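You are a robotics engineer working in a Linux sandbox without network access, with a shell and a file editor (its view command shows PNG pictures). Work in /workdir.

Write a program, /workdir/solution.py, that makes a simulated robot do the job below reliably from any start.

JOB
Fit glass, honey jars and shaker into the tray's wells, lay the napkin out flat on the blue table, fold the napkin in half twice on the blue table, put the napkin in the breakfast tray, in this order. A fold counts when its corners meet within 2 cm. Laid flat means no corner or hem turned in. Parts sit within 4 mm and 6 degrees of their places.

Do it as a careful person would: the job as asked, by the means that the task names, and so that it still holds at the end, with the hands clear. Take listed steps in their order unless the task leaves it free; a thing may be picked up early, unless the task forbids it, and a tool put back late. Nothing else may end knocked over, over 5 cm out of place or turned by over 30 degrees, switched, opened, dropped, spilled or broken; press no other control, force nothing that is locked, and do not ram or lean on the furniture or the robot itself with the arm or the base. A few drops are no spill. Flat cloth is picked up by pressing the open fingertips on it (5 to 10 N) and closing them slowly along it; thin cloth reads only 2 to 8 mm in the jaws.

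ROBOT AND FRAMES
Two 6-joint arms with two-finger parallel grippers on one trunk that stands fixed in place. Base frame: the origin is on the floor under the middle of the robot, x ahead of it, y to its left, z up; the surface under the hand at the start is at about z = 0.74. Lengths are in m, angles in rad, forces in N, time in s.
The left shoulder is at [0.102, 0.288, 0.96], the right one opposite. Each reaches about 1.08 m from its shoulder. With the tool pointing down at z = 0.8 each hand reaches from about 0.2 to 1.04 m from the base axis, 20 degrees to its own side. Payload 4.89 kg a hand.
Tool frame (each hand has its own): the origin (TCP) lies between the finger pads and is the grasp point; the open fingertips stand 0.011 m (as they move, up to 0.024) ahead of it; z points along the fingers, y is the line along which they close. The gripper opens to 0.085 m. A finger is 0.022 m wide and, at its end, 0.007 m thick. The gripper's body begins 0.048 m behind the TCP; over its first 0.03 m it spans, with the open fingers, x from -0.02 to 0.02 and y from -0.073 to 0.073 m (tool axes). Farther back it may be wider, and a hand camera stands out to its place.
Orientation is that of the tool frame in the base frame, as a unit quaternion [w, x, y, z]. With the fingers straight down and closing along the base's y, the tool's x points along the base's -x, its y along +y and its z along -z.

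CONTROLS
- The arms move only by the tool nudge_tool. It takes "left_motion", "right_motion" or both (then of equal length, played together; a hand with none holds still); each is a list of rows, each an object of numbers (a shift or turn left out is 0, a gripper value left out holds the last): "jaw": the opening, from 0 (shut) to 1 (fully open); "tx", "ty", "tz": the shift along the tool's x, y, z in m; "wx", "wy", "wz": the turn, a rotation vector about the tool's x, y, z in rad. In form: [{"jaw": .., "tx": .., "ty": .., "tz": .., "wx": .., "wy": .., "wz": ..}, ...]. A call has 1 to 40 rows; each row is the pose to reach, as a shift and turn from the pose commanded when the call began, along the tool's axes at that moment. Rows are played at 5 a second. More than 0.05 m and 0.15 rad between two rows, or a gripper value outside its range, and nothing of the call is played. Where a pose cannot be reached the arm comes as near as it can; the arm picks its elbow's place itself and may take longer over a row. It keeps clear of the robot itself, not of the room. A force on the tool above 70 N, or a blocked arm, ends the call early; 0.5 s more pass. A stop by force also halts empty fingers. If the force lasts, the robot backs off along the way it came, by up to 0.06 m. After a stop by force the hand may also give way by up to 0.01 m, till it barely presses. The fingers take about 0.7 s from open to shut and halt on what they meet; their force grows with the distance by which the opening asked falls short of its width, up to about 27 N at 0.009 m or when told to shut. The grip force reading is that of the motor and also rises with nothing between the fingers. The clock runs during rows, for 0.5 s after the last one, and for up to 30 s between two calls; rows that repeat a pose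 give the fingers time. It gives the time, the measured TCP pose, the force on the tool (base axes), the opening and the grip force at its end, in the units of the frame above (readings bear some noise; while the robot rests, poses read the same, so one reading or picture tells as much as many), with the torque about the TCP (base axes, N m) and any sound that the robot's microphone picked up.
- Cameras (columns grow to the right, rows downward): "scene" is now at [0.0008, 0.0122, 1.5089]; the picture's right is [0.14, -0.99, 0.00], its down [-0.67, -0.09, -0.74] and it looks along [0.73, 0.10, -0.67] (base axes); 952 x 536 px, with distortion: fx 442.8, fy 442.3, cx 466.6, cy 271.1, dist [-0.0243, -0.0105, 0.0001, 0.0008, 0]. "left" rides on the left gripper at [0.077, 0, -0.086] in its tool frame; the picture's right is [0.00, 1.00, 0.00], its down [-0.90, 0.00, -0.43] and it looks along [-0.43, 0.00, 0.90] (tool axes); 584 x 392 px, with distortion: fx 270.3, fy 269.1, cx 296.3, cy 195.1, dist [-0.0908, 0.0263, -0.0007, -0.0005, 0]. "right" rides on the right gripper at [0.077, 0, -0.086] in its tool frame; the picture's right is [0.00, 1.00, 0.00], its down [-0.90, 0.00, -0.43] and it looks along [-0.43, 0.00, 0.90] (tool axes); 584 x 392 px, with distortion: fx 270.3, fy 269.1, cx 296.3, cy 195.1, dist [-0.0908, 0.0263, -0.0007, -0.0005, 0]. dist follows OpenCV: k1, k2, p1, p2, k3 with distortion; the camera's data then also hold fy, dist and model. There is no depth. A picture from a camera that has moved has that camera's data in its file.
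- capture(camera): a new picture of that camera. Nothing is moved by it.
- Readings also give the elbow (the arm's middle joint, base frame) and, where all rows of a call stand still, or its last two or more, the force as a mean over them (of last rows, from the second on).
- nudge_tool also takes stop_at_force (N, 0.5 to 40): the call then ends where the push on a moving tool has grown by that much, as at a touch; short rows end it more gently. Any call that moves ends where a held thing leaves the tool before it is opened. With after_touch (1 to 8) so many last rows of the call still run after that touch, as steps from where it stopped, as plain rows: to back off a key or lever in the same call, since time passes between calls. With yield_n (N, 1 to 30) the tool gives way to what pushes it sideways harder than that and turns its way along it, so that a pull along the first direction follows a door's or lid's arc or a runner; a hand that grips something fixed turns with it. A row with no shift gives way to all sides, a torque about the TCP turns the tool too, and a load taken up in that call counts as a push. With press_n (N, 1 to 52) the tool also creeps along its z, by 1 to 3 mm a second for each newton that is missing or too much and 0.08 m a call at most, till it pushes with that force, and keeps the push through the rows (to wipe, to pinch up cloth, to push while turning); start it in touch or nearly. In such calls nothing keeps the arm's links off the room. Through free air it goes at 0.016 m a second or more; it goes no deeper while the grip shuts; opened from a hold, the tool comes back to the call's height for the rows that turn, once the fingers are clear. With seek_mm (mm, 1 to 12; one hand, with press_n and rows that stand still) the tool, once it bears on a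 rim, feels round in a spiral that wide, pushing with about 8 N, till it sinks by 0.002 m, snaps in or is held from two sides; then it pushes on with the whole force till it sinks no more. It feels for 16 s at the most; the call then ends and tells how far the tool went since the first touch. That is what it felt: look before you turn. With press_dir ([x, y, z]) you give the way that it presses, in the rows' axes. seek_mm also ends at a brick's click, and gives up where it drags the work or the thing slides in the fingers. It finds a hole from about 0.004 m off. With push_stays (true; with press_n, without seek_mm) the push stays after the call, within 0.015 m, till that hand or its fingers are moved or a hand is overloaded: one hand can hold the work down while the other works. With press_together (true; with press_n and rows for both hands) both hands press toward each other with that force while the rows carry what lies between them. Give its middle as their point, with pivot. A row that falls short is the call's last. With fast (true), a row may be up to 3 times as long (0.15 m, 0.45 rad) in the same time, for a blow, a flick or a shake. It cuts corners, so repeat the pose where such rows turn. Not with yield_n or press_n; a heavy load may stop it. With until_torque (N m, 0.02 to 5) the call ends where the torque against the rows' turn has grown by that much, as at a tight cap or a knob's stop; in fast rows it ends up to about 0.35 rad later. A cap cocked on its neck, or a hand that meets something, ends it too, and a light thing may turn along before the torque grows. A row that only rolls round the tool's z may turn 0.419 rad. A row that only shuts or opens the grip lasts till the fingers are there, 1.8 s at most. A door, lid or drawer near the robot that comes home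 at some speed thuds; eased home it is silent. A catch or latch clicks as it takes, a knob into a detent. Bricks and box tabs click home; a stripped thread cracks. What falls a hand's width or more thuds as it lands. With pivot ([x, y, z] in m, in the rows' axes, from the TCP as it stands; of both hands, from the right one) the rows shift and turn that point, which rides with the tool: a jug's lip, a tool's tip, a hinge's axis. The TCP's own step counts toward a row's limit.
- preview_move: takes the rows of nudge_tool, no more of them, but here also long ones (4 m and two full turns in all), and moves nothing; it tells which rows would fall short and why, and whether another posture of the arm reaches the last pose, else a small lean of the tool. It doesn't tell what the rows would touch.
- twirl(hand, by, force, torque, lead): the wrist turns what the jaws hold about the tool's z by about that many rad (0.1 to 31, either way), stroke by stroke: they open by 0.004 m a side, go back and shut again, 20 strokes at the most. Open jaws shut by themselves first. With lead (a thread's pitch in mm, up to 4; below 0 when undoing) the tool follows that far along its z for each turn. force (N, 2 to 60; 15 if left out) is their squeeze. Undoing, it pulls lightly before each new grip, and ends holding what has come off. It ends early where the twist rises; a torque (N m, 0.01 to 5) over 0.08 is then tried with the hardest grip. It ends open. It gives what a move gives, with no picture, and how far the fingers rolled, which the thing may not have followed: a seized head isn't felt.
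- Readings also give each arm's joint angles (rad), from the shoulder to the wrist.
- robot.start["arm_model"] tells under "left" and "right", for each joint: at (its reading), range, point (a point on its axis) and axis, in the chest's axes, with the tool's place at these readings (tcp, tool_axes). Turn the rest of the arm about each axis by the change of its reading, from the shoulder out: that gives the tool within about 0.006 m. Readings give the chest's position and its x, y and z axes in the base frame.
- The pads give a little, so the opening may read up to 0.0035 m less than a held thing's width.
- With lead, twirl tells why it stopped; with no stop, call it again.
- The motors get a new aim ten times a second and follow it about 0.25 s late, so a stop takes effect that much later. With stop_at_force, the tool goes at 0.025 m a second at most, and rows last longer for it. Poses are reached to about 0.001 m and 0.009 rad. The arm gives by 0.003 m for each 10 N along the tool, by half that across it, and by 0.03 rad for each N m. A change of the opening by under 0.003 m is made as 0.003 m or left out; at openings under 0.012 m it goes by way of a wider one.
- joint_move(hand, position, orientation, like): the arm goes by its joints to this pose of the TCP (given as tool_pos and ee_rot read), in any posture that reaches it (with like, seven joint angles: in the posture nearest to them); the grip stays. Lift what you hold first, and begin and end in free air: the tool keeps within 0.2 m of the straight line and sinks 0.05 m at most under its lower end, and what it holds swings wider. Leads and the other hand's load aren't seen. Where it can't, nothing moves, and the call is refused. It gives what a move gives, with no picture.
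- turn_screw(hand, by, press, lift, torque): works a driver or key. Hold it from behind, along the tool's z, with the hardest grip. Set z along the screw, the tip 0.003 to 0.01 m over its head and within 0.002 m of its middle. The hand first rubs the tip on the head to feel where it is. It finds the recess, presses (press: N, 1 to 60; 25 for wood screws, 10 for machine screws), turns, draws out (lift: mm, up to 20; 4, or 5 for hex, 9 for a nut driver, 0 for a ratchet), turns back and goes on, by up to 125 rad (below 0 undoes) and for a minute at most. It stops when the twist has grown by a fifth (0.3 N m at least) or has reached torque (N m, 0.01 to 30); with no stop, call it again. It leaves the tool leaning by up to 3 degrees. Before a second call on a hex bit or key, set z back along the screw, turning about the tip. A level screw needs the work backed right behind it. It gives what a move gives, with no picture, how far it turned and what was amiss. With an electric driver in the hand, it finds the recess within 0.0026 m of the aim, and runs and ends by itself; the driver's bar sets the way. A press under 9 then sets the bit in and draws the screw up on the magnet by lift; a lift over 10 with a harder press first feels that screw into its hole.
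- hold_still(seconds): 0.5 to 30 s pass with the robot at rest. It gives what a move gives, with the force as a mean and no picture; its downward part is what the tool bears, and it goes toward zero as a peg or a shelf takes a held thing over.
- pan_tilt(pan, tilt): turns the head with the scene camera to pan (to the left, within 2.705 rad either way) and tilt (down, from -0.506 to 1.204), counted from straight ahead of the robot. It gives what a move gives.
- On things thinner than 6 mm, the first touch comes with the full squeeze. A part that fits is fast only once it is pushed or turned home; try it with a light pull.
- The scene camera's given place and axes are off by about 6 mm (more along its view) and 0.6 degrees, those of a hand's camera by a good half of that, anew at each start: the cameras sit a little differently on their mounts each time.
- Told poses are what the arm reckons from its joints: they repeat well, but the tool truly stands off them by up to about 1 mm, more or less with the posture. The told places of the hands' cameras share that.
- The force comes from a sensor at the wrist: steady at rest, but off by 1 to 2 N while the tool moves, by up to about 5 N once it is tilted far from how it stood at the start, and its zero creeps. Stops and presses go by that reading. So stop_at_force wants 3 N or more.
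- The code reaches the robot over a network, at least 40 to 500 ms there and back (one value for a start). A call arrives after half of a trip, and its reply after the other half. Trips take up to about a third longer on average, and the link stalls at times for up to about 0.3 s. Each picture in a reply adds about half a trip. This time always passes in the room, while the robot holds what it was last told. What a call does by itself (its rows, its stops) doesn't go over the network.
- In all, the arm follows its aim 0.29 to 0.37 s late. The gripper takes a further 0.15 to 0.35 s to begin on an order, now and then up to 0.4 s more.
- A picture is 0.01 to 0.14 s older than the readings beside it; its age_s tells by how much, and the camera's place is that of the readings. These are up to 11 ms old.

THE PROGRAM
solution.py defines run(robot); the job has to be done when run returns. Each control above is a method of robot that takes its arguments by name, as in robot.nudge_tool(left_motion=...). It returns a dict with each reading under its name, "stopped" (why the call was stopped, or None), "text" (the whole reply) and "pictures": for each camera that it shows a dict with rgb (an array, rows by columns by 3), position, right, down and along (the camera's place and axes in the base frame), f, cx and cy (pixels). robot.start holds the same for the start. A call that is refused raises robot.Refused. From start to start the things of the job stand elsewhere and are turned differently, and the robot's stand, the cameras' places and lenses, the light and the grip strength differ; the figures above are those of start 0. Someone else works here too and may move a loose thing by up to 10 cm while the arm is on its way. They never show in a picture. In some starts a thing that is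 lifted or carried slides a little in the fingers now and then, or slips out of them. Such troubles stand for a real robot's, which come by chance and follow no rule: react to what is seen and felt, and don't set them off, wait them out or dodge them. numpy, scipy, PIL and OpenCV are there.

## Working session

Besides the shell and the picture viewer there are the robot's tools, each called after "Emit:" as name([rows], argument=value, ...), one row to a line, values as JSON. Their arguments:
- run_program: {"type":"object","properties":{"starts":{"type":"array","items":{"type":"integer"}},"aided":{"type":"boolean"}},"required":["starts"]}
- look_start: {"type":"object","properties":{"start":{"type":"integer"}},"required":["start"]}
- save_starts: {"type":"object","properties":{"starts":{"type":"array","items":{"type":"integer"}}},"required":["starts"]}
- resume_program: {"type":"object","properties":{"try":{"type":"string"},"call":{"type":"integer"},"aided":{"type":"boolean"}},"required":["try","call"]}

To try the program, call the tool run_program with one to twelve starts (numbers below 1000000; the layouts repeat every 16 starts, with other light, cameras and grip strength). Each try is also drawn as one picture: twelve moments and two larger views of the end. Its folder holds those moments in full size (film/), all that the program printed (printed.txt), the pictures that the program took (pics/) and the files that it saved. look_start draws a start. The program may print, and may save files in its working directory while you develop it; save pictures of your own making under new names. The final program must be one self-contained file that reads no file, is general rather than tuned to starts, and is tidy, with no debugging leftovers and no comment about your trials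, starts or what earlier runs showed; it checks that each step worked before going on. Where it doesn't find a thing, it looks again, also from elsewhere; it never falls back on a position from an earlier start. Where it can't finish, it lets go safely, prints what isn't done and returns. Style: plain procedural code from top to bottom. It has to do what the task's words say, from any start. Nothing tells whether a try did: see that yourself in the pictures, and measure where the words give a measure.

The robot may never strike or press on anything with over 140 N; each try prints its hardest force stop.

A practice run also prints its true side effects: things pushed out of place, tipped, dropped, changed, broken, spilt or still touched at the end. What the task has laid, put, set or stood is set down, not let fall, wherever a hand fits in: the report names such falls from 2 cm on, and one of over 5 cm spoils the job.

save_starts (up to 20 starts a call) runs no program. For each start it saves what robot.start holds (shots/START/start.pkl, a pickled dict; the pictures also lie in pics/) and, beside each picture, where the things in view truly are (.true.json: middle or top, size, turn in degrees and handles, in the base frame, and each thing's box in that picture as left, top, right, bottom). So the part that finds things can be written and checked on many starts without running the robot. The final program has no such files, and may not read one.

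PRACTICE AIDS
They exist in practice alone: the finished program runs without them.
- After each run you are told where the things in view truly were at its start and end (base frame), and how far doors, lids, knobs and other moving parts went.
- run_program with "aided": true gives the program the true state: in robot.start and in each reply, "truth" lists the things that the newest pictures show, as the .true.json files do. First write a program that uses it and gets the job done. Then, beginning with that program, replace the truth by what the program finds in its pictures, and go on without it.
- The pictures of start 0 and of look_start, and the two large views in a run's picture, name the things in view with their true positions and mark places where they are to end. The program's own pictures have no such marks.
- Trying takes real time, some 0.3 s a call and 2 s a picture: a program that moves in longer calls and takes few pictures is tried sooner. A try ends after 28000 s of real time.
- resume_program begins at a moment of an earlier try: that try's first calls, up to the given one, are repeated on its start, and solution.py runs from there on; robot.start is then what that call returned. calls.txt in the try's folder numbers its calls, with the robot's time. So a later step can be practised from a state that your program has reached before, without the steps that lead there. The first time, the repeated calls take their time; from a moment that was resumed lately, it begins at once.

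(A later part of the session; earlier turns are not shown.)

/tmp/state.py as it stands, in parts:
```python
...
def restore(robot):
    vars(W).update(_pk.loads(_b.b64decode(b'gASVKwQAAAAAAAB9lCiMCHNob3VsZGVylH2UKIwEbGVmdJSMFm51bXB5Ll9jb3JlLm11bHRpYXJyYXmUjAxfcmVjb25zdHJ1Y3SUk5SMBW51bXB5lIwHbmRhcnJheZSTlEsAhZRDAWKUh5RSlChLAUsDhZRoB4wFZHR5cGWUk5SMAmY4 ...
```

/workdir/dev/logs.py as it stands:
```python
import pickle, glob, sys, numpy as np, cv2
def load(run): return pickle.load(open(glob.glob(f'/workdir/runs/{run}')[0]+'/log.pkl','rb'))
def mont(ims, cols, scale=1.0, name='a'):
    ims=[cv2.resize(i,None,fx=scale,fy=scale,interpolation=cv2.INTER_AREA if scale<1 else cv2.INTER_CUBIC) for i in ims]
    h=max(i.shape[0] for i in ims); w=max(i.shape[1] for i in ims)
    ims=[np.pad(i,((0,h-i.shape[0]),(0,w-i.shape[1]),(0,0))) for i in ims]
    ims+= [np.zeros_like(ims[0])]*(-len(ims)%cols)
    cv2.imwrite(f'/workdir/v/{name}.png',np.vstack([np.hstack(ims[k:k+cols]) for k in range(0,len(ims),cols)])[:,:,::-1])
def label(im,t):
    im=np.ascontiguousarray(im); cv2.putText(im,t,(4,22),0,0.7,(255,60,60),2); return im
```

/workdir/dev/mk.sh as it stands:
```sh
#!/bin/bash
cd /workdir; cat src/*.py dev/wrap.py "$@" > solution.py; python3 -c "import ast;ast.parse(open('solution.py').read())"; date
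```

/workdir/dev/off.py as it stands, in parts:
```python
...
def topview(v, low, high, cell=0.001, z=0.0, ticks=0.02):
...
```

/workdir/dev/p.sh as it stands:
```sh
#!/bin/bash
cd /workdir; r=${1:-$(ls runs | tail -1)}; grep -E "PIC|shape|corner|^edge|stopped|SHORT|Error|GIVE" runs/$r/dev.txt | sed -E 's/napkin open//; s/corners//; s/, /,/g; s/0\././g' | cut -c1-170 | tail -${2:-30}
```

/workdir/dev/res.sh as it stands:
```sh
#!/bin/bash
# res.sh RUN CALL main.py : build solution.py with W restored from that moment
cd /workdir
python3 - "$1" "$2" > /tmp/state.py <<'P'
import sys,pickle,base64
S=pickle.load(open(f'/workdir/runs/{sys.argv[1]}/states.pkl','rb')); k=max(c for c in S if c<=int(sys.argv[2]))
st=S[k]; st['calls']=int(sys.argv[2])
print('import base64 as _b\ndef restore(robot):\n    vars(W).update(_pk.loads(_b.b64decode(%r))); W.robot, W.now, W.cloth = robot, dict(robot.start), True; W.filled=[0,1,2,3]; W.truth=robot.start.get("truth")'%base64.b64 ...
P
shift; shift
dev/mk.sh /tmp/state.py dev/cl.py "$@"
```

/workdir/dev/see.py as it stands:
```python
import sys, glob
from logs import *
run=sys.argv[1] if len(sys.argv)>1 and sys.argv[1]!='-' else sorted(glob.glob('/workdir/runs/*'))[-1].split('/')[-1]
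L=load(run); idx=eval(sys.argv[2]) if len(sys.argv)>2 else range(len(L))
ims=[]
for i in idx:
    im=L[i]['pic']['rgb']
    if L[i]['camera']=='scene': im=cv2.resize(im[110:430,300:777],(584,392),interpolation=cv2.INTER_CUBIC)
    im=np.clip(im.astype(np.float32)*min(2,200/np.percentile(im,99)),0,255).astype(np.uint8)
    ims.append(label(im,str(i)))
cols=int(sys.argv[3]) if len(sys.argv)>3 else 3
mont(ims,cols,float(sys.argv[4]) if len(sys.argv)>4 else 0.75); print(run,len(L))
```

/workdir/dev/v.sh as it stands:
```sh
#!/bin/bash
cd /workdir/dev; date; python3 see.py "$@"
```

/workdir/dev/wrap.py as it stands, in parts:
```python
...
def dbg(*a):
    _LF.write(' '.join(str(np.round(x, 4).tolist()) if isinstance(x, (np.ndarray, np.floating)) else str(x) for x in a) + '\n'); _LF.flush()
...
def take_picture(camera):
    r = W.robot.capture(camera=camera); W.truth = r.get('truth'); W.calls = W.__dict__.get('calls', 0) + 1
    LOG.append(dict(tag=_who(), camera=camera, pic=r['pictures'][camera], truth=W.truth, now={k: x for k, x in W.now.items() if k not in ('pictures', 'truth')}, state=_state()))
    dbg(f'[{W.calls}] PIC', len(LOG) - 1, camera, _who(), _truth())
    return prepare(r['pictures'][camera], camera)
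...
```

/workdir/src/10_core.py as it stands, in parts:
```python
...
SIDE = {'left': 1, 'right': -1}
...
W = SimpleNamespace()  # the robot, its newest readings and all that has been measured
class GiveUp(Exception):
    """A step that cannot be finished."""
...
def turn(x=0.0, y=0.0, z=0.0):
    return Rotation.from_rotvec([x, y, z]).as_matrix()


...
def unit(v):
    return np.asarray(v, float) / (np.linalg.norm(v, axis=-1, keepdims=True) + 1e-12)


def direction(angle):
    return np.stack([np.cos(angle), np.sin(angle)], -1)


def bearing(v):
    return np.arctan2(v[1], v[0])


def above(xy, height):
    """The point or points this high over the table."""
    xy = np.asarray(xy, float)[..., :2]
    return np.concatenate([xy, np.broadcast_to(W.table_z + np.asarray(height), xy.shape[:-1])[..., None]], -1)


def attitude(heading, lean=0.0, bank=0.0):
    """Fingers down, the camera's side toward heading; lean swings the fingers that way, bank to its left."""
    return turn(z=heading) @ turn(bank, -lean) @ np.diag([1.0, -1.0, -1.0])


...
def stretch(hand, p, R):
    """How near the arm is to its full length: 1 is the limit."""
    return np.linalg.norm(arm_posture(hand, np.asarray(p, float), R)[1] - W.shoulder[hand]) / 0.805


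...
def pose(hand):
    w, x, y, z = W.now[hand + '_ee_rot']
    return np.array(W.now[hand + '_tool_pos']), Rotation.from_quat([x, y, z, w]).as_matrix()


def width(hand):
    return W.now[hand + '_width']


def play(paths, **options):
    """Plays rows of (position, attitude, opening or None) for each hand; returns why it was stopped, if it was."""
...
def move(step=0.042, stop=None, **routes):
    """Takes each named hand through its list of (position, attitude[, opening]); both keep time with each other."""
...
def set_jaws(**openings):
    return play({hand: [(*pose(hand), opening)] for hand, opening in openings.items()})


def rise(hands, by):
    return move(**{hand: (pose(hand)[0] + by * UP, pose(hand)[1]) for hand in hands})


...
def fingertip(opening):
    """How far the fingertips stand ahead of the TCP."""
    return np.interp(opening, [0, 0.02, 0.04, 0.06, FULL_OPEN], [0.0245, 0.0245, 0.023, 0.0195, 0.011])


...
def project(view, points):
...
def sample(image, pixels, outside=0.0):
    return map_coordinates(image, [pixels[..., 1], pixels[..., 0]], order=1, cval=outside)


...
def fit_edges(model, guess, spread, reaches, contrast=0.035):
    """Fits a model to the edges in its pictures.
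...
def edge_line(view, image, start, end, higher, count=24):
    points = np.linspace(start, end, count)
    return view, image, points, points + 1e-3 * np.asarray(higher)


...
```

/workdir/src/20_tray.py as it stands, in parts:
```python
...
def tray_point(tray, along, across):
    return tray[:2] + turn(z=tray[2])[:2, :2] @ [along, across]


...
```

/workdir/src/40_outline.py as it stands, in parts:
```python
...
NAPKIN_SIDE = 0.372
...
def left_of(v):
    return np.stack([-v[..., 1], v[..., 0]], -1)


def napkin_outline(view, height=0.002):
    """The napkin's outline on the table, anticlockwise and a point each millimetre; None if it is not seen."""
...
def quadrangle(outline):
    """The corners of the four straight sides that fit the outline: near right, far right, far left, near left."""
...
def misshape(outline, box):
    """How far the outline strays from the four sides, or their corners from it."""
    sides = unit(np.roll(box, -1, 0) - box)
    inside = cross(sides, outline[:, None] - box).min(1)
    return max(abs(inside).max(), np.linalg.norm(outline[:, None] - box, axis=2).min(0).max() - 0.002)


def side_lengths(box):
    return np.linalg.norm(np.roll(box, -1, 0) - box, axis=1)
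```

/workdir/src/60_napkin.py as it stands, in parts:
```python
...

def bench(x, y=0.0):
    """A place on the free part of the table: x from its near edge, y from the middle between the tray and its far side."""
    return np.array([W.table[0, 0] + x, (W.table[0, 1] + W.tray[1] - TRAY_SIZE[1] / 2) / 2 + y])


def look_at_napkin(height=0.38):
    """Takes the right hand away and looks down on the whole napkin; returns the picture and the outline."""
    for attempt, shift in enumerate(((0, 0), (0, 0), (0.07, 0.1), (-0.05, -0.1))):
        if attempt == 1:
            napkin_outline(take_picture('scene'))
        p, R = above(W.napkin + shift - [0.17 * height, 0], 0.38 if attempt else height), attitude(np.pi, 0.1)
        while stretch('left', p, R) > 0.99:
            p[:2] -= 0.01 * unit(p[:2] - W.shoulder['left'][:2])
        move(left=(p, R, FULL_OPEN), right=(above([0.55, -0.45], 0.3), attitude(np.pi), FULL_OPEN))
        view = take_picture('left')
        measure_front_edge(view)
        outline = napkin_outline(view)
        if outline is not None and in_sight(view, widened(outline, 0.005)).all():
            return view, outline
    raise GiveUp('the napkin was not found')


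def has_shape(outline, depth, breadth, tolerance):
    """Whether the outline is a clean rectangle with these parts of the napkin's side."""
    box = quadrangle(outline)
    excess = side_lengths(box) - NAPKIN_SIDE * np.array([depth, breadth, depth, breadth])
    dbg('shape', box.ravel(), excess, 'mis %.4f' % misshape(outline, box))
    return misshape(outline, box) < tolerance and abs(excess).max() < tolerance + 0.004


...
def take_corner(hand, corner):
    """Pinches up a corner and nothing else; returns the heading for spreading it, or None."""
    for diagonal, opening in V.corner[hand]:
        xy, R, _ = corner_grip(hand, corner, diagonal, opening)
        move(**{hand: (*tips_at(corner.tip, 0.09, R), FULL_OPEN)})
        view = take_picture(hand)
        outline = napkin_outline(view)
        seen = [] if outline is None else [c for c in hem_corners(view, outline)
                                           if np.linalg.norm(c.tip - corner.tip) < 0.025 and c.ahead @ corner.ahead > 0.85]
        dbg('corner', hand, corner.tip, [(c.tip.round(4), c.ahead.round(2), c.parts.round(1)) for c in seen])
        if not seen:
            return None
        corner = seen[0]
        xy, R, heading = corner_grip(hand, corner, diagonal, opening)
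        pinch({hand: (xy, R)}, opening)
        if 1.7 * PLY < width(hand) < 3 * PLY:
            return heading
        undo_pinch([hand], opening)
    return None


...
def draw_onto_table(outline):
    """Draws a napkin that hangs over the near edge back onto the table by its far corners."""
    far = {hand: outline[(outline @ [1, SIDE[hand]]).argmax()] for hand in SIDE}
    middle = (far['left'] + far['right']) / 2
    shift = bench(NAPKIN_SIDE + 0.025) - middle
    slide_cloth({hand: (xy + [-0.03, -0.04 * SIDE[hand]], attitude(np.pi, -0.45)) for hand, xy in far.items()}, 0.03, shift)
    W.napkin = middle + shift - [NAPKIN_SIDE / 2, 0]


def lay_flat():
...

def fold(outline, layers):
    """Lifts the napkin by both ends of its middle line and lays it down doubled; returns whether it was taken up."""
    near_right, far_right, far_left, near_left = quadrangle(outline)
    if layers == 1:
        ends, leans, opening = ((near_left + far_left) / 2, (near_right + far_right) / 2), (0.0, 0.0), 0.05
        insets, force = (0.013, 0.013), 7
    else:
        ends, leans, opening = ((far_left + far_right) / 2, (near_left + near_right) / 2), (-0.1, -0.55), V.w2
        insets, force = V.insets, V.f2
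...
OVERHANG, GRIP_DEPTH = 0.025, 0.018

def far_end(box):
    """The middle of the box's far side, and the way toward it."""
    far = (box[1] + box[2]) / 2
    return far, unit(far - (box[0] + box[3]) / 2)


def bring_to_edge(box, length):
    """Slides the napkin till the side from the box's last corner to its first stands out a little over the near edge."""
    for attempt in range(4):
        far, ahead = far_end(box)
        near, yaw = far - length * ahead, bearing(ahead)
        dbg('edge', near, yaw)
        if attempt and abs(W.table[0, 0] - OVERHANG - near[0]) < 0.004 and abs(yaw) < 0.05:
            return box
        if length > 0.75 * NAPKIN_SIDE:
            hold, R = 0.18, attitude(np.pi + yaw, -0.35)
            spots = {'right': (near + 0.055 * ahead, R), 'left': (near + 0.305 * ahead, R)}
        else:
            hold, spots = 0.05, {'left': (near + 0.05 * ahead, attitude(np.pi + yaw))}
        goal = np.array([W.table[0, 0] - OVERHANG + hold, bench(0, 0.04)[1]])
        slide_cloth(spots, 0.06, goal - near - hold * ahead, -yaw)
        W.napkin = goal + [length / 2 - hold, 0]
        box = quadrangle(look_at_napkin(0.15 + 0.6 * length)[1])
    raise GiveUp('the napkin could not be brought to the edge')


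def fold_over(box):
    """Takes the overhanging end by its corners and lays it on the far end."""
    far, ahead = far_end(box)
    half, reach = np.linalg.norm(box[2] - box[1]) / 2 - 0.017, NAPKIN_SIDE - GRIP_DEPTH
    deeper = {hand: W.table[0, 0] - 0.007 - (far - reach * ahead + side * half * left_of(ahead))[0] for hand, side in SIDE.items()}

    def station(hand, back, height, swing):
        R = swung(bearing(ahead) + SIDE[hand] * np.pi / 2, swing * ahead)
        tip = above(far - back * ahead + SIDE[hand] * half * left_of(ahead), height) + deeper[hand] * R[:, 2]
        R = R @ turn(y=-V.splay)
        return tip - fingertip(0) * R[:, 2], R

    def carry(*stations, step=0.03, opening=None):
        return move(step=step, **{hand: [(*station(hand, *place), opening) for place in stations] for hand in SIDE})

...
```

Emit:
resume_program(try="025_start0", call=145, aided=true)

```text
start 0: the program ran to its end; ended at 327 s after 48 calls; force stops 0; side effects: none; picture: runs/033_start0/film.png
truly, at the start (base frame, m): breakfast tray middle [0.878, 0.423, 0.755], turned -180.0 degrees; juice glass middle [0.939, 0.218, 0.783], turned -108.0 degrees; honey jar middle [0.807, 0.239, 0.77], turned -107.0 degrees; honey jar middle [0.906, 0.116, 0.77], turned -121.0 degrees; salt shaker middle [0.81, 0.12, 0.773], turned -73.0 degrees; napkin middle [0.823, -0.12, 0.759], its own corners [[0.855, -0.084, 0.74], [0.915, -0.179, 0.743], [0.846, -0.227, 0.741], [0.706, -0.003, 0.742]], 25% lying open; blue table top [0.89, 0.1, 0.74], turned 0.0 degrees; breakfast tray top [0.84, 0.423, 0.746], turned -180.0 degrees; back right burner knob middle [0.522, 0.836, 0.869], turned to 0.0 degrees (shut 0.0, open 180.0)
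truly, at the end (base frame, m): breakfast tray middle [0.878, 0.423, 0.755], turned -180.0 degrees; juice glass middle [1.0, 0.337, 0.789], turned -103.0 degrees; honey jar middle [0.999, 0.404, 0.776], turned -153.0 degrees; honey jar middle [0.999, 0.466, 0.776], turned -52.0 degrees; salt shaker middle [0.999, 0.52, 0.779], turned -15.0 degrees; napkin middle [0.837, 0.426, 0.748], its own corners [[0.746, 0.337, 0.748], [0.753, 0.333, 0.748], [0.748, 0.336, 0.753], [0.748, 0.337, 0.747]], 26% lying open; blue table top [0.89, 0.1, 0.74], turned 0.0 degrees; breakfast tray top [0.84, 0.423, 0.746], turned -180.0 degrees
truly, parts that move: back right burner knob turns from 0 (shut) to 180 (open) degrees: 0 at the start, 0 to 0 on the way, 0 at the end
faces [0.0105, 0.0021]; fold2 173 gap 0.011 [[-3, -4], [4, 4], [3, 1], [-3, -1]] top 0.758; faces [0.0033]; tray 193 gap 0.008 [[-3, 1], [4, -3], [-1, 0], [-1, 1]] top 0.762;
```

```bash
cd /workdir; dev/p.sh; dev/v.sh - "range(2,min(18,len(L)))" 4 0.6
```

```text
[147] PIC 0 left look_at_napkin  .5 top .745  [[.839,.169,.742],[.837,-.206,.744],[.836,-.21,.741],[.836,.168,.741]]
edge [.7423,-.2043] 1.5588
[152] PIC 1 left look_at_napkin<bring_to_edge  .49 top .746  [[.951,-.08,.742],[.579,-.101,.731],[.579,-.101,.723],[.95,-.078,.741]]
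edge [.5722,-.0094] .0541
[157] PIC 2 left look_at_napkin<bring_to_edge  .49 top .745  [[.95,-.081,.742],[.579,-.097,.728],[.58,-.097,.72],[.949,-.078,.741]]
edge [.5715,-.0056] .0413
[161] PIC 3 left scoop_at_edge<fold_over  .49 top .758  [[.95,-.081,.742],[.575,-.096,.739],[.576,-.096,.736],[.949,-.078,.741]]
[163] PIC 4 left scoop_at_edge<fold_over  .49 top .748  [[.95,-.081,.742],[.573,-.095,.748],[.573,-.095,.747],[.949,-.078,.741]]
[166] PIC 5 scene fold_over  .27 top .88  [[.82,-.101,.742],[.711,-.088,.877],[.711,-.088,.88],[.82,-.098,.741]]
[167] PIC 6 left fold_over  .27 top .88  [[.82,-.101,.742],[.711,-.088,.877],[.711,-.088,.88],[.82,-.098,.741]]
edge far [.8133,.0044] .0413 [.8218,-.0065,-.0131] [32,24] [32,24]
[169] PIC 7 left fold_over  .25 top .772  [[.823,-.102,.742],[.808,-.095,.77],[.808,-.095,.772],[.823,-.099,.741]]
[173] PIC 8 left look_at_napkin  .26 top .758  [[.823,-.102,.742],[.83,-.094,.741],[.829,-.097,.747],[.823,-.099,.741]]
shape [.6429,-.0958,.8285,-.103,.8362,.0852,.6472,.0944] [-.0003,.0024,.0032,.0043] mis .0032
edge [.6451,-.0007] -.0438
[178] PIC 9 left look_at_napkin<bring_to_edge  .26 top .758  [[.758,-.095,.742],[.765,-.087,.742],[.763,-.09,.747],[.758,-.092,.741]]
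edge [.5754,-.001] -.0024
[182] PIC 10 left scoop_at_edge<draw_into_tray  .26 top .758  [[.758,-.095,.742],[.765,-.087,.742],[.764,-.09,.747],[.758,-.092,.741]]
[184] PIC 11 left scoop_at_edge<draw_into_tray  .26 top .758  [[.758,-.095,.742],[.765,-.087,.742],[.761,-.09,.747],[.758,-.092,.741]]
[186] PIC 12 scene draw_into_tray  .2 top .834  [[.729,.101,.742],[.736,.093,.742],[.733,.096,.747],[.732,.102,.741]]
[188] PIC 13 scene draw_into_tray  .24 top .78  [[.746,.337,.748],[.753,.333,.748],[.749,.335,.753],[.748,.337,.747]]
[189] PIC 14 left draw_into_tray  .24 top .78  [[.746,.337,.748],[.753,.333,.748],[.749,.335,.753],[.748,.337,.747]]
[193] PIC 15 left draw_into_tray  .26 top .762  [[.746,.337,.748],[.753,.333,.748],[.748,.336,.753],[.748,.337,.747]]
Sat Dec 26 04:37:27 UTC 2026
033_start0 16
```

View /workdir/v/a.png

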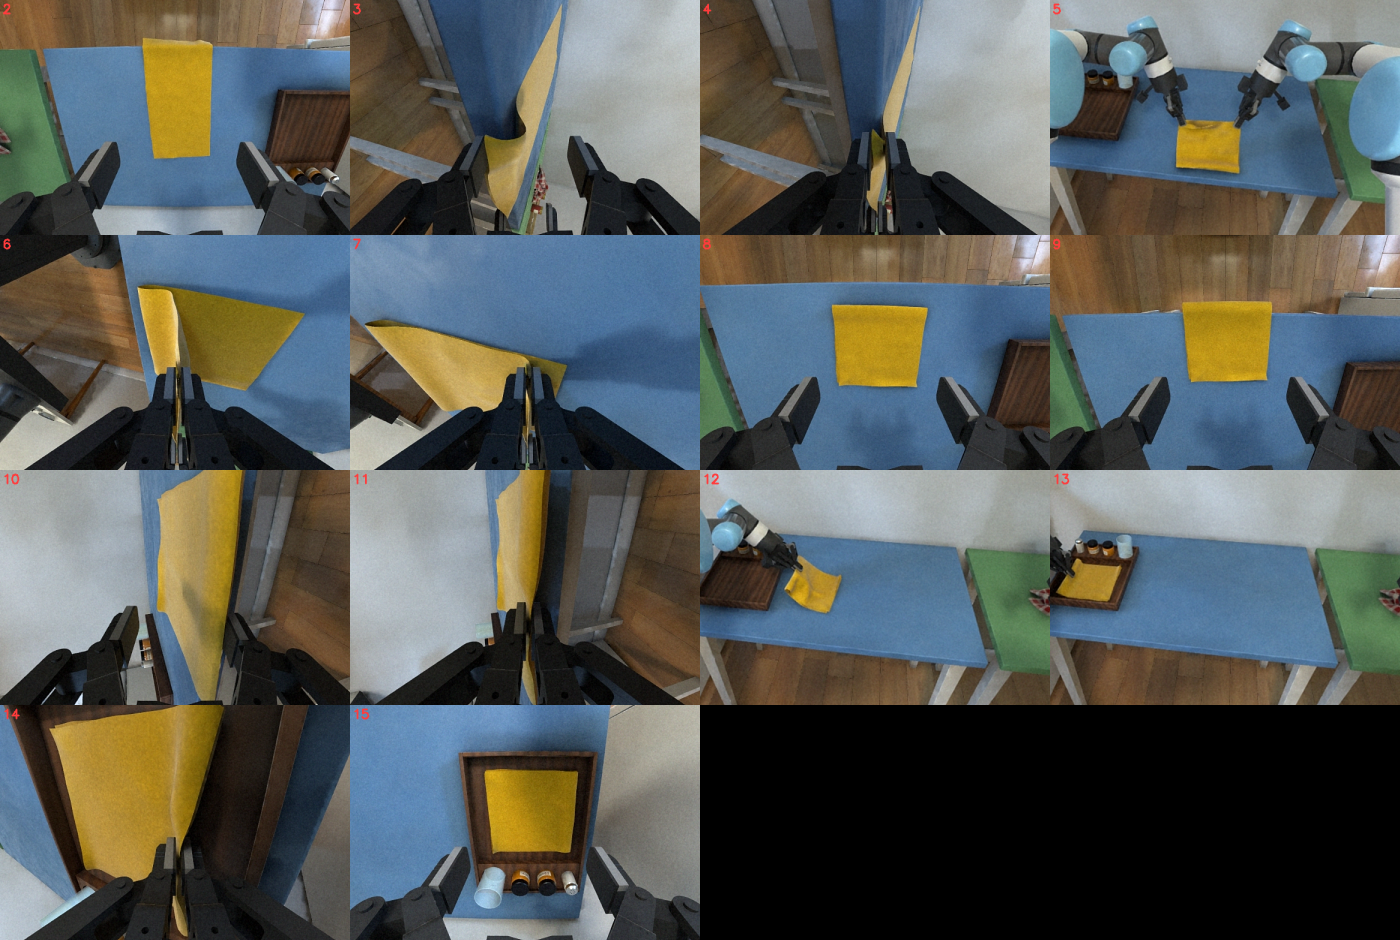

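```bash
cd /workdir; grep -E "^\[1(59|6[0-9]|7[01]|8[0-9])\] nudge" runs/033_start0/dev.txt | cut -c1-130; dev/v.sh - "[3,4,6,7]" 2 1.0
```

```text
[159] nudge 12 scoop_at_edge t 276.3  l [0.5327, 0.0792, 0.7373] w 0.0603 r [0.533, -0.0886, 0.7376] w 0.06 
[160] nudge 8 scoop_at_edge t 278.6  l [0.5824, 0.0776, 0.7652] w 0.0603 r [0.5827, -0.0891, 0.7646] w 0.06 
[162] nudge 8 scoop_at_edge t 281.9  l [0.5701, 0.0796, 0.7474] w 0.0105 r [0.5705, -0.091, 0.7488] w 0.0021 
[164] nudge 5 carry t 283.9  l [0.4736, 0.0763, 0.8308] w 0.0105 r [0.4766, -0.0946, 0.8352] w 0.0021 
[165] nudge 10 carry t 286.7  l [0.7038, 0.085, 0.8771] w 0.0036 r [0.7124, -0.0845, 0.8818] w 0.0021 
[168] nudge 9 carry t 289.6  l [0.8103, 0.0783, 0.7696] w 0.0036 r [0.8095, -0.0916, 0.7745] w 0.0021 
[170] nudge 1 set_jaws t 291.0  l [0.8099, 0.0786, 0.7691] w 0.0117 r [0.8093, -0.0915, 0.7747] w 0.012 
[171] nudge 3 release_cloth t 292.3  l [0.8103, 0.0791, 0.8688] w 0.0117 r [0.8095, -0.0914, 0.8696] w 0.012 
[180] nudge 8 scoop_at_edge t 308.9  l [0.5353, -0.001, 0.7376] w 0.0603 
[181] nudge 8 scoop_at_edge t 311.2  l [0.5847, -0.0011, 0.7661] w 0.0603 
[183] nudge 8 scoop_at_edge t 313.7  l [0.5729, -0.0013, 0.7485] w 0.0033 
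[185] nudge 19 draw_into_tray t 318.5  l [0.8412, 0.2186, 0.8348] w 0.0033 
[187] nudge 16 draw_into_tray t 322.6  l [0.8404, 0.504, 0.7805] w 0.0036 
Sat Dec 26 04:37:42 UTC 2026
033_start0 16
```

View /workdir/v/a.png

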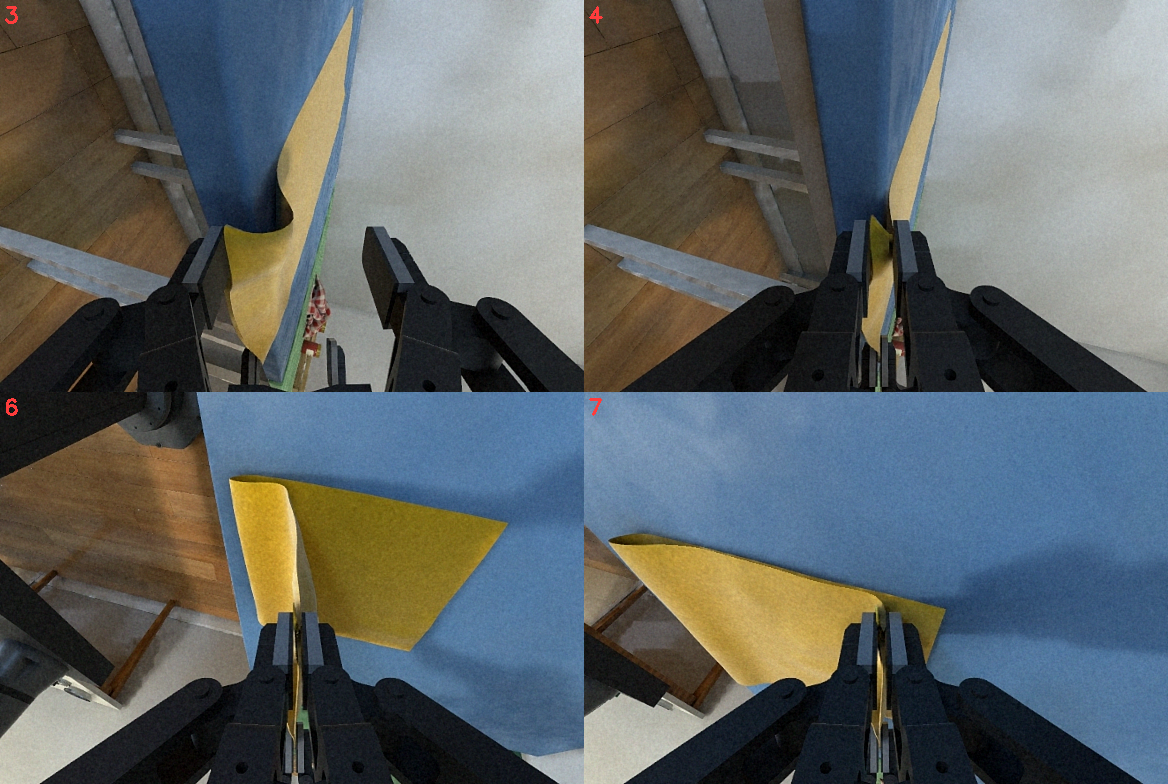

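```bash
cd /workdir; cat > src/50_handling.py <<'E'


# ---------------------------------------------------------------- handling cloth

PLY = 0.00105  # what one thickness of the napkin reads in the jaws


def swung(heading, swing=(0.0, 0.0)):
    """The attitude with this heading whose fingers are swung from the vertical by a vector in the table's plane."""
    return attitude(heading, direction(heading) @ swing, direction(heading + np.pi / 2) @ swing)


def tips_at(xy, height, R, opening=0.0):
    """The tool pose that has the point between the fingertips this high over xy."""
    return above(xy, height) - fingertip(opening) * R[:, 2], R


def come_down(spots, opening, heights):
    """Brings the lowest edge of the fingertips through these heights over each hand's (xy, attitude)."""
    def route(xy, R):
        lowest = 0.011 * abs(R[2, 0]) + (opening / 2 + 0.004) * abs(R[2, 1])
        return [(*tips_at(xy, height + lowest, R, opening), opening) for height in heights]

    return move(**{hand: route(*spot) for hand, spot in spots.items()})


def press(hands, force, rows):
    """Presses the fingertips down while they go, as one, through rows of (opening, shift along the table, turn)."""
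    down = unit(sum(-pose(hand)[1][2] for hand in hands))
    middle = np.mean([p + 0.02 * R[:, 2] for p, R in map(pose, hands)], 0)
    return play({hand: [(middle + np.r_[shift, 0] + turn(z=angle) @ (pose(hand)[0] - middle), turn(z=angle) @ pose(hand)[1], opening)
                        for opening, shift, angle in rows] for hand in hands}, press_n=force, press_dir=list(map(float, down)))


def pinch(hand, xy, R, opening):
    """Presses the open fingertips on the cloth and closes them slowly."""
    come_down({hand: (xy, R)}, opening, (0.05, 0.02, 0.005))
    press([hand], 7, [(gap, (0, 0), 0) for gap in (opening, opening, *np.arange(opening, 0.003, -0.004), 0.0, 0.0)])


def undo_pinch(hand, opening):
    """Smooths the pinched cloth out again."""
    press([hand], 3, [(gap, (0, 0), 0) for gap in (opening / 2, opening, opening)])
    rise([hand], 0.05)


def holds_cloth(hands):
    return all(width(hand) > 0.4 * PLY for hand in hands)


def slide_cloth(spots, opening, shift, angle=0.0):
    """Draws and turns the cloth on the table under the fingertips."""
    come_down(spots, opening, (0.1, 0.03, 0.006))
    count = 3 + int(max(np.linalg.norm(shift) / 0.014, abs(angle) / 0.09))
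    press(spots, 4, [(None, part * shift, part * angle) for part in (0, 0, 0, 0, *np.linspace(0, 1, count), 1)])
    rise(spots, 0.08)


def scoop_at_edge(places):
    """Lifts drooping cloth at the table's near edge with the lower finger, then shuts on it; places holds each hand's y and attitude."""
    def route(hand, *stations):
        y, R = places[hand]
        lower, x = -np.sign(R[2, 1]) * R[:, 1], W.table[0, 0] - 0.003 - 0.011 * abs(R[0, 0])
        return [(tips_at([x - away, y], height, R, opening)[0] - opening / 2 * lower, R, opening) for away, height, opening in stations]

    if (move(**{hand: route(hand, (0.055, 0.03, 0.06), (0.045, -0.034, 0.06)) for hand in places})
            or move(step=0.012, **{hand: route(hand, (0, -0.034, 0.06), (0, -0.022, 0.06), (0.004, -0.014, 0.06), (0.007, -0.006, 0.06),
                                               (0.007, 0.004, 0.06), (0, 0.002, 0.06)) for hand in places})):
        return False
    take_picture('left')
    play({hand: route(hand, *[(0, 0.001, opening) for opening in (*np.linspace(0.05, 0.0, 6), 0.0, 0.0)]) for hand in places})
    print('faces', [width(hand) for hand in places], end='; ')
    take_picture('left')
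    return holds_cloth(places)


def release_cloth(hands, opening):
    """Opens the jaws, draws the fingers out along their length and takes the hands up."""
    set_jaws(**{hand: opening for hand in hands})
    backs = {hand: pose(hand)[0] - 0.035 * pose(hand)[1][:, 2] for hand in hands}
    move(**{hand: [(p, pose(hand)[1]), (above(p, max(0.13, p[2] - W.table_z)), pose(hand)[1])] for hand, p in backs.items()})
E
python3 - <<'E'
s=open('/workdir/src/60_napkin.py').read()
a=s.index('def bench('); b=s.index('def look_at_napkin(')
s=s[:a]+'''OVERHANG = 0.021


def bench(x, y=0.0):
    """A place on the free part of the table: x from its near edge, y from a line as nearly ahead of the robot as there is room for."""
    return np.array([W.table[0, 0] + x, np.clip(0.0, W.table[0, 1] + 0.22, W.tray[1] - 0.4) + y])


'''+s[b:s.index('def fold(outline')]
s=s.replace("pinch({hand: (xy, R)}, opening)","pinch(hand, xy, R, opening)").replace("undo_pinch([hand], opening)","undo_pinch(hand, opening)")
s=s.replace("bench(NAPKIN_SIDE + 0.025) - middle","bench(NAPKIN_SIDE + 0.02) - middle")
s+='''def far_end(box):
    """The middle of the box's far side, and the way toward it."""
    far = (box[1] + box[2]) / 2
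    return far, unit(far - (box[0] + box[3]) / 2)


def bring_to_edge(box, length):
    """Slides the napkin till the side from the box's last corner to its first stands out a little over the near edge."""
    broad = np.linalg.norm(box[2] - box[1]) > 0.75 * NAPKIN_SIDE
    for _ in range(5):
        far, ahead = far_end(box)
        near, yaw = far - length * ahead, bearing(ahead)
        dbg('edge', near, yaw)
        askew = abs(yaw) * np.linalg.norm(box[2] - box[1]) / 2
        if abs(near[0] - bench(-OVERHANG)[0]) + askew < 0.006 and abs(near[1] - bench(0)[1]) < 0.025:
            return box
        if broad:
            hold, R = 0.05, attitude(np.pi + yaw)
            spots = {hand: (near + hold * ahead + 0.12 * side * left_of(ahead), R) for hand, side in SIDE.items()}
        elif length > 0.75 * NAPKIN_SIDE:
            hold, R = 0.18, attitude(np.pi + yaw, -0.35)
            spots = {hand: (near + (hold + 0.125 * side) * ahead, R) for hand, side in SIDE.items()}
        else:
            hold, spots = 0.05, {'left': (near + 0.05 * ahead, attitude(np.pi + yaw))}
        slide_cloth(spots, 0.06, bench(hold - OVERHANG) - near - hold * ahead, -yaw)
        W.napkin = bench(length / 2)
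        box = quadrangle(look_at_napkin(0.15 + 0.6 * length)[1])
    raise GiveUp("the napkin could not be brought to the table's edge")


def find_far_end(view, far, ahead, half):
    """The middle of the lying end and the way toward it, measured from its left corner; None if it is not near the guess."""
    def model(x):
        along, across = direction(x[2]), left_of(direction(x[2]))
        corner = x[:2] + half * across
        return [edge_line(view, view.warmth, above(corner - 0.16 * across, 0.003), above(corner - 0.01 * across, 0.003), np.r_[-along, 0]),
                edge_line(view, view.warmth, above(corner - 0.11 * along, 0.003), above(corner - 0.01 * along, 0.003), np.r_[-across, 0])]

    x, on_edge, _ = fit_edges(model, [*far, bearing(ahead)], [0.02, 0.02, 0.1], (30, 8, 3))
    dbg('edge far', far, bearing(ahead), x, on_edge)
    return (x[:2], direction(x[2])) if (on_edge > 10).all() else None


def fold_over(box):
    """Takes the overhanging end by its corners and lays it on the far end; returns whether it was taken."""
    far, ahead = far_end(box)
    half = np.linalg.norm(box[2] - box[1]) / 2
    grips = {hand: far - NAPKIN_SIDE * ahead + side * (half - 0.017) * left_of(ahead) for hand, side in SIDE.items()}
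    depth = {hand: W.table[0, 0] - 0.007 - xy[0] for hand, xy in grips.items()}

    def splayed(hand, swing):
        return swung(bearing(ahead) + SIDE[hand] * np.pi / 2, swing * ahead) @ turn(y=-0.4)

    def carry(*stations, step=0.03):
        """Stations hold the hem's distance from the far end, its height and the fingers' swing."""
        return move(step=step, **{hand: [tips_at(far - (back + depth[hand] * (1 - 2 * back / NAPKIN_SIDE)) * ahead + side * (half - 0.017) * left_of(ahead),
                                                 height, splayed(hand, swing)) for back, height, swing in stations] for hand, side in SIDE.items()})

    move(**{hand: (above(xy + [0, 0.08 * SIDE[hand]], 0.2), attitude(SIDE[hand] * np.pi / 2)) for hand, xy in grips.items()})
    if not scoop_at_edge({hand: (xy[1], splayed(hand, 1.3)) for hand, xy in grips.items()}):
        release_cloth(SIDE, 0.04)
        return False
    carry((NAPKIN_SIDE + 0.108, 0.08, 0.8))
    far = far - 0.13 * ahead
    carry((0.275, 0.135, 0.5), (0.2, 0.165, 0.1), (0.105, 0.125, -0.25))
    take_picture('scene')
    far, ahead = find_far_end(take_picture('left'), far, ahead, half) or (far, ahead)
    carry((0.033, 0.045, -0.3), (V.short, 0.012, -0.3), step=0.02)
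    take_picture('left')
    release_cloth(SIDE, 0.012)
    W.napkin = far - NAPKIN_SIDE / 4 * ahead
    return True


def fold(outline, number):
    """Makes the first or the second fold; returns the new outline, or None if the fold is not true."""
    box = np.roll(quadrangle(outline), 1 - number, 0)
    for _ in range(3):
        folded = fold_over(bring_to_edge(box, NAPKIN_SIDE))
        outline = look_at_napkin(0.25 if folded and number == 2 else 0.38)[1]
        if folded:
            gaps(f'fold{number}')
            return outline if has_shape(outline, 0.5, 1 / number, 0.016) else None
        box = quadrangle(outline)
    return None


def draw_into_tray(box):
    """Takes the overhanging fold by its faces and draws the napkin after it, over the rim onto the tray's open floor."""
    grip = np.array([W.table[0, 0], (box[0, 1] + box[3, 1]) / 2])

    def station(xy, height, trail, swing):
        return tips_at(xy, height, swung(trail - np.pi / 2, swing * direction(trail)))

    def in_tray(across, height, swing):
        return station(tray_point(W.tray, -0.038, across), height, W.tray[2] - np.pi / 2, swing)

    move(left=station(grip - [0.03, 0], 0.15, 0.0, 0.6))
    if not scoop_at_edge({'left': (grip[1], station(grip, 0, 0.0, 1.3)[1])}):
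        return release_cloth(['left'], 0.04)
    move(step=0.025, left=[station(grip + [0.01, 0.0], 0.06, 0.0, 0.9), station(grip + [0.07, 0.12], 0.08, -0.8, 0.8), in_tray(-0.22, 0.08, 0.8)])
    take_picture('scene')
    move(step=0.02, left=[in_tray(-0.02, 0.06, 0.7), in_tray(0.05, 0.03, 0.55), in_tray(0.07, 0.02, 0.5)])
    take_picture('left')
    release_cloth(['left'], 0.016)
    W.napkin = tray_point(W.tray, -0.038, 0)


def put_in_tray(outline):
    length = side_lengths(quadrangle(outline))[::2].mean()
    draw_into_tray(bring_to_edge(quadrangle(outline), length))
    view, outline = look_at_napkin(0.27)
    gaps('tray')
    print(has_shape(outline, 0.5, 0.5, 0.016))
'''
open('/workdir/src/60_napkin.py','w').write(s)
E
cat > dev/cl.py <<'E'
V = SimpleNamespace(corner={'left': [(False, 0.044), (False, 0.05), (True, 0.03)], 'right': [(True, 0.026), (False, 0.044), (False, 0.05)]}, short=0.003)
def truth_napkin():
    return [t for t in W.truth or [] if t['name'] == 'napkin'][0]
def gaps(tag=''):
    try:
        t = truth_napkin(); c = np.array(t['own_corners'])[:, :2]; d = np.linalg.norm(c[:, None] - c, axis=2)
        if tag == 'fold1': print(tag, W.calls, np.round(np.r_[c[3] - c[0], c[2] - c[1]] * 1000).astype(int).tolist(), end='; ')
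        else: print(tag, W.calls, 'gap %.3f' % d.max(), np.round((c - c.mean(0)) * 1000).astype(int).tolist(), end='; ')
    except IndexError: pass
E
cat > dev/c6.py <<'E'
def _main(robot):
    restore(robot); napkin_outline(take_picture('scene'))
    outline = lay_flat(); print('flat', W.calls, end='; ')
    for k in (1, 2):
        outline = fold(outline, k)
        if outline is None: return
    put_in_tray(outline)
E
dev/res.sh 017_start0 101 dev/c6.py
```

```text
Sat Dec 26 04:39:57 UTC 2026
```

Emit:
resume_program(try="017_start0", call=101, aided=true)

```text
start 0: the program ran to its end; ended at 188 s after 32 calls; force stops 0; side effects: none; picture: runs/034_start0/film.png
truly, at the start (base frame, m): breakfast tray middle [0.878, 0.423, 0.755], turned -180.0 degrees; juice glass middle [0.939, 0.218, 0.783], turned -108.0 degrees; honey jar middle [0.807, 0.239, 0.77], turned -107.0 degrees; honey jar middle [0.906, 0.116, 0.77], turned -121.0 degrees; salt shaker middle [0.81, 0.12, 0.773], turned -73.0 degrees; napkin middle [0.823, -0.12, 0.759], its own corners [[0.855, -0.084, 0.74], [0.915, -0.179, 0.743], [0.846, -0.227, 0.741], [0.706, -0.003, 0.742]], 25% lying open; blue table top [0.89, 0.1, 0.74], turned 0.0 degrees; breakfast tray top [0.84, 0.423, 0.746], turned -180.0 degrees; back right burner knob middle [0.522, 0.836, 0.869], turned to 0.0 degrees (shut 0.0, open 180.0)
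truly, at the end (base frame, m): breakfast tray middle [0.878, 0.423, 0.755], turned -180.0 degrees; juice glass middle [1.0, 0.337, 0.789], turned -103.0 degrees; honey jar middle [0.999, 0.404, 0.776], turned -153.0 degrees; honey jar middle [0.999, 0.466, 0.776], turned -52.0 degrees; salt shaker middle [0.999, 0.52, 0.779], turned -15.0 degrees; napkin middle [0.802, -0.002, 0.741], its own corners [[0.989, 0.184, 0.741], [0.992, -0.183, 0.741], [0.617, -0.191, 0.745], [0.614, 0.183, 0.741]], 99% lying open; blue table top [0.89, 0.1, 0.74], turned 0.0 degrees; breakfast tray top [0.84, 0.423, 0.746], turned -180.0 degrees
truly, parts that move: back right burner knob turns from 0 (shut) to 180 (open) degrees: 0 at the start, 0 to 0 on the way, 0 at the end
GIVEUP the napkin was not found
```

```bash
cd /workdir; dev/p.sh "" 60; dev/v.sh - "range(1,min(25,len(L)))" 6 0.42
```

```text
[102] PIC 0 scene   .25 top .797  [[.855,-.084,.74],[.915,-.179,.743],[.846,-.227,.741],[.706,-.003,.742]]
[104] PIC 1 left look_at_napkin<lay_flat  .25 top .797  [[.855,-.084,.74],[.915,-.179,.743],[.846,-.227,.741],[.706,-.003,.742]]
shape [.6684,-.0841,.8515,-.2511,.9654,-.0845,.7003,-.0149] [-.1242,-.1703,-.0979,-.2959] mis .0269
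[105] nudge 9 spread_by_ t 134.7  l [.7046,.0363,.924] w .0852 r [.8428,-.2642,.924] w .0852 
[106] nudge 6 take_corner t 136.7  r [.8427,-.2255,.8544] w .0852 
[107] PIC 2 right take_corner<spread_by_<lay_flat  .25 top .797 corners [[.855,-.084,.74],[.915,-.179,.743],[.846,-.227,.741],[.706,-.003,.742]]
corner right [.8425,-.2247] [(array([ .846 ,-.2268]),array([.41,.91]),array([.3,.5,.2,.5]))]
[110] nudge 2 take_corner t 143.6  l [.7059,-.0047,.855] w .0852 
[111] PIC 3 left take_corner<spread_by_<lay_flat  .26 top .797 corners [[.855,-.084,.74],[.915,-.179,.743],[.848,-.23,.75],[.706,-.003,.742]]
corner left [.7058,-.0042] [(array([ .7055,-.004 ]),array([-.43,-.9 ]),array([.1,.6,.2,.5]))]
[116] PIC 4 scene spread_by_<lay_flat  .1 top 1.153 corners [[.964,.203,.831],[1.01,-.145,.806],[.958,-.174,1.122],[.978,.167,1.112]]
[121] PIC 5 left look_at_napkin<lay_flat  .63 top .747  [[.83,.199,.741],[.832,-.169,.741],[.605,-.176,.601],[.609,.191,.602]]
shape [.6,-.1722,.8293,-.1669,.8334,.1973,.6,.1972] [-.1426,-.0077,-.1386,-.0026] mis .0037
[126] PIC 6 left look_at_napkin<lay_flat  .99 top .746  [[.989,.184,.741],[.992,-.183,.741],[.617,-.191,.745],[.614,.183,.741]]
[127] PIC 7 scene look_at_napkin<lay_flat  .99 top .746  [[.989,.184,.741],[.992,-.183,.741],[.617,-.191,.745],[.614,.183,.741]]
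[129] PIC 8 left look_at_napkin<lay_flat  .99 top .746  [[.989,.184,.741],[.992,-.183,.741],[.617,-.191,.745],[.614,.183,.741]]
[131] PIC 9 left look_at_napkin<lay_flat  .99 top .746  [[.989,.184,.741],[.992,-.183,.741],[.617,-.191,.745],[.614,.183,.741]]
[133] PIC 10 left look_at_napkin<lay_flat  .99 top .746  [[.989,.184,.741],[.992,-.183,.741],[.617,-.191,.745],[.614,.183,.741]]
GIVEUP the napkin was not found
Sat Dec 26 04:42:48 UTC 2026
034_start0 11
```

View /workdir/v/a.png

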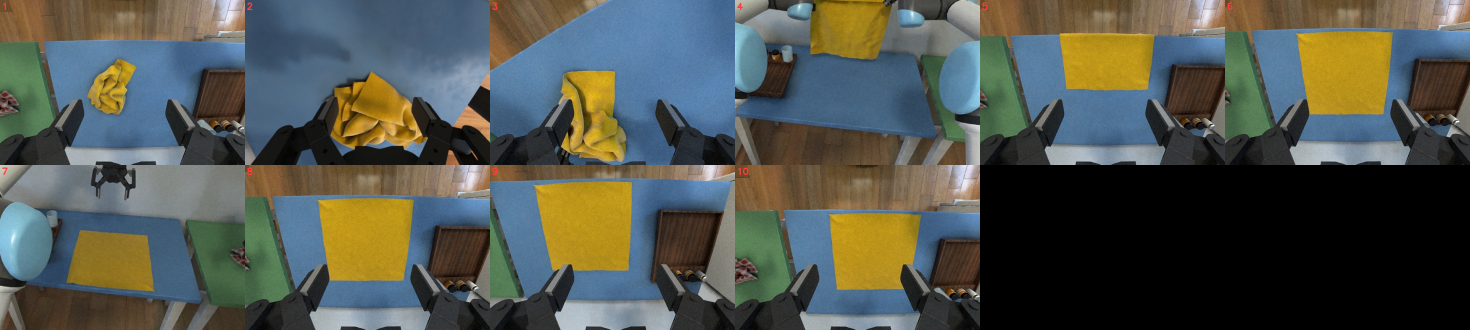

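```bash
cd /workdir/dev; cat > t9.py <<'E'
from off import *
L=load('034_start0'); e=L[6]; v=restore(e)
mont([topview(v,(0.59,-0.22),(0.75,-0.06),0.0004)[0], topview(restore(L[5]),(0.56,-0.22),(0.86,0.22),0.0008)[0]],2)
v=restore(e); o=napkin_outline(v); b=quadrangle(o); print(b,side_lengths(b),misshape(o,b))
p0,R0=v.tool; rel_at=R0.T@(v.at-p0); rel_ax=R0.T@v.axes
dist=cv2.distanceTransform(np.pad(v.free,1),cv2.DIST_L2,3)[1:-1,1:-1]
for h,lean,dx in ((0.38,0.1,-0.065),(0.42,0.1,-0.04),(0.42,0,-0.07),(0.42,0,-0.1),(0.42,-0.1,-0.12),(0.45,-0.1,-0.14),(0.4,-0.2,-0.16)):
    p,R=above([0.802+dx,0],h),attitude(np.pi,lean); v.at=p+R@rel_at; v.axes=R@rel_ax
    print(h,lean,dx,round(stretch('left',p,R),3),sample(dist,project(v,above(b,0))).round(), v.at[0].round(3))
E
python3 t9.py
```

```text
[[ 0.61550544 -0.19422102]
 [ 0.98767953 -0.17253883]
 [ 0.98721847  0.18244631]
 [ 0.61088023  0.18398366]] [0.37280514 0.35498544 0.37634137 0.37823296] 0.006134017148042149
0.38 0.1 -0.065 1.015 [62.  6.  5. 59.] 0.674
0.42 0.1 -0.04 1.064 [50. 14. 13. 47.] 0.699
0.42 0 -0.07 1.008 [41. 18. 17. 39.] 0.66
0.42 0 -0.1 0.982 [60. 17. 17. 57.] 0.63
0.42 -0.1 -0.12 0.937 [46. 22. 21. 44.] 0.602
0.45 -0.1 -0.14 0.942 [57. 26. 26. 55.] 0.582
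0.4 -0.2 -0.16 0.862 [47. 24. 24. 44.] 0.555
```

View /workdir/v/a.png

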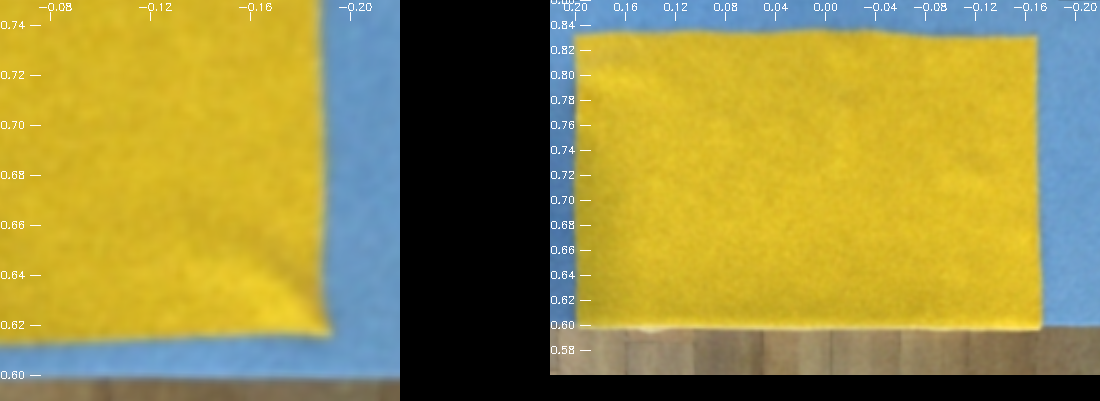

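```bash
cd /workdir; python3 - <<'E'
import json,glob
for s in range(16):
    f=[g for g in glob.glob(f'shots/{s}/**/*scene*.true.json',recursive=True)][0]; T=json.load(open(f)); T=T if isinstance(T,list) else T.get('things',T)
    print(s,[(t['name'][:9],t.get('centre',t.get('top')),t.get('yaw',t.get('turn'))) for t in T if t['name'] in('blue table','breakfast tray')][:3])
print([t for t in T if t['name']=='blue table'])
E
```

```text
0 [('breakfast', [0.878, 0.423, 0.755], -180.0), ('blue tabl', [0.89, 0.1, 0.74], 0.0), ('breakfast', [0.84, 0.423, 0.746], -180.0)]
1 [('breakfast', [0.824, 0.42, 0.755], -180.0), ('blue tabl', [0.89, 0.1, 0.74], 0.0), ('breakfast', [0.786, 0.42, 0.746], -180.0)]
2 [('breakfast', [0.929, 0.425, 0.755], -178.0), ('blue tabl', [0.89, 0.1, 0.74], 0.0), ('breakfast', [0.891, 0.424, 0.746], -178.0)]
3 [('breakfast', [0.87, 0.425, 0.755], 179.0), ('blue tabl', [0.89, 0.1, 0.74], 0.0), ('breakfast', [0.832, 0.425, 0.746], 179.0)]
4 [('breakfast', [0.84, 0.429, 0.755], -178.0), ('blue tabl', [0.89, 0.1, 0.74], 0.0), ('breakfast', [0.802, 0.427, 0.746], -178.0)]
5 [('breakfast', [0.819, 0.4, 0.755], -180.0), ('blue tabl', [0.89, 0.1, 0.74], 0.0), ('breakfast', [0.781, 0.4, 0.746], -180.0)]
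6 [('breakfast', [0.851, 0.406, 0.755], -176.0), ('blue tabl', [0.89, 0.1, 0.74], 0.0), ('breakfast', [0.813, 0.404, 0.746], -176.0)]
7 [('breakfast', [0.826, 0.418, 0.755], 177.0), ('blue tabl', [0.89, 0.1, 0.74], 0.0), ('breakfast', [0.788, 0.419, 0.746], 177.0)]
8 [('breakfast', [0.808, 0.419, 0.755], 178.0), ('blue tabl', [0.89, 0.1, 0.74], 0.0), ('breakfast', [0.77, 0.42, 0.746], 178.0)]
9 [('breakfast', [0.835, 0.414, 0.755], 178.0), ('blue tabl', [0.89, 0.1, 0.74], 0.0), ('breakfast', [0.797, 0.415, 0.746], 178.0)]
10 [('breakfast', [0.849, 0.423, 0.755], 179.0), ('blue tabl', [0.89, 0.1, 0.74], 0.0), ('breakfast', [0.811, 0.423, 0.746], 179.0)]
11 [('breakfast', [0.807, 0.425, 0.755], -180.0), ('blue tabl', [0.89, 0.1, 0.74], 0.0), ('breakfast', [0.769, 0.424, 0.746], -180.0)]
12 [('breakfast', [0.855, 0.424, 0.755], -179.0), ('blue tabl', [0.89, 0.1, 0.74], 0.0), ('breakfast', [0.817, 0.423, 0.746], -179.0)]
13 [('breakfast', [0.82, 0.413, 0.755], -176.0), ('blue tabl', [0.89, 0.1, 0.74], 0.0), ('breakfast', [0.782, 0.41, 0.746], -176.0)]
14 [('breakfast', [0.861, 0.432, 0.755], 180.0), ('blue tabl', [0.89, 0.1, 0.74], 0.0), ('breakfast', [0.823, 0.432, 0.746], 180.0)]
15 [('breakfast', [0.835, 0.431, 0.755], 179.0), ('blue tabl', [0.89, 0.1, 0.74], 0.0), ('breakfast', [0.797, 0.432, 0.746], 179.0)]
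[{'name': 'blue table', 'top': [0.89, 0.1, 0.74], 'size': [0.56, 0.94], 'yaw': 0.0}]
```

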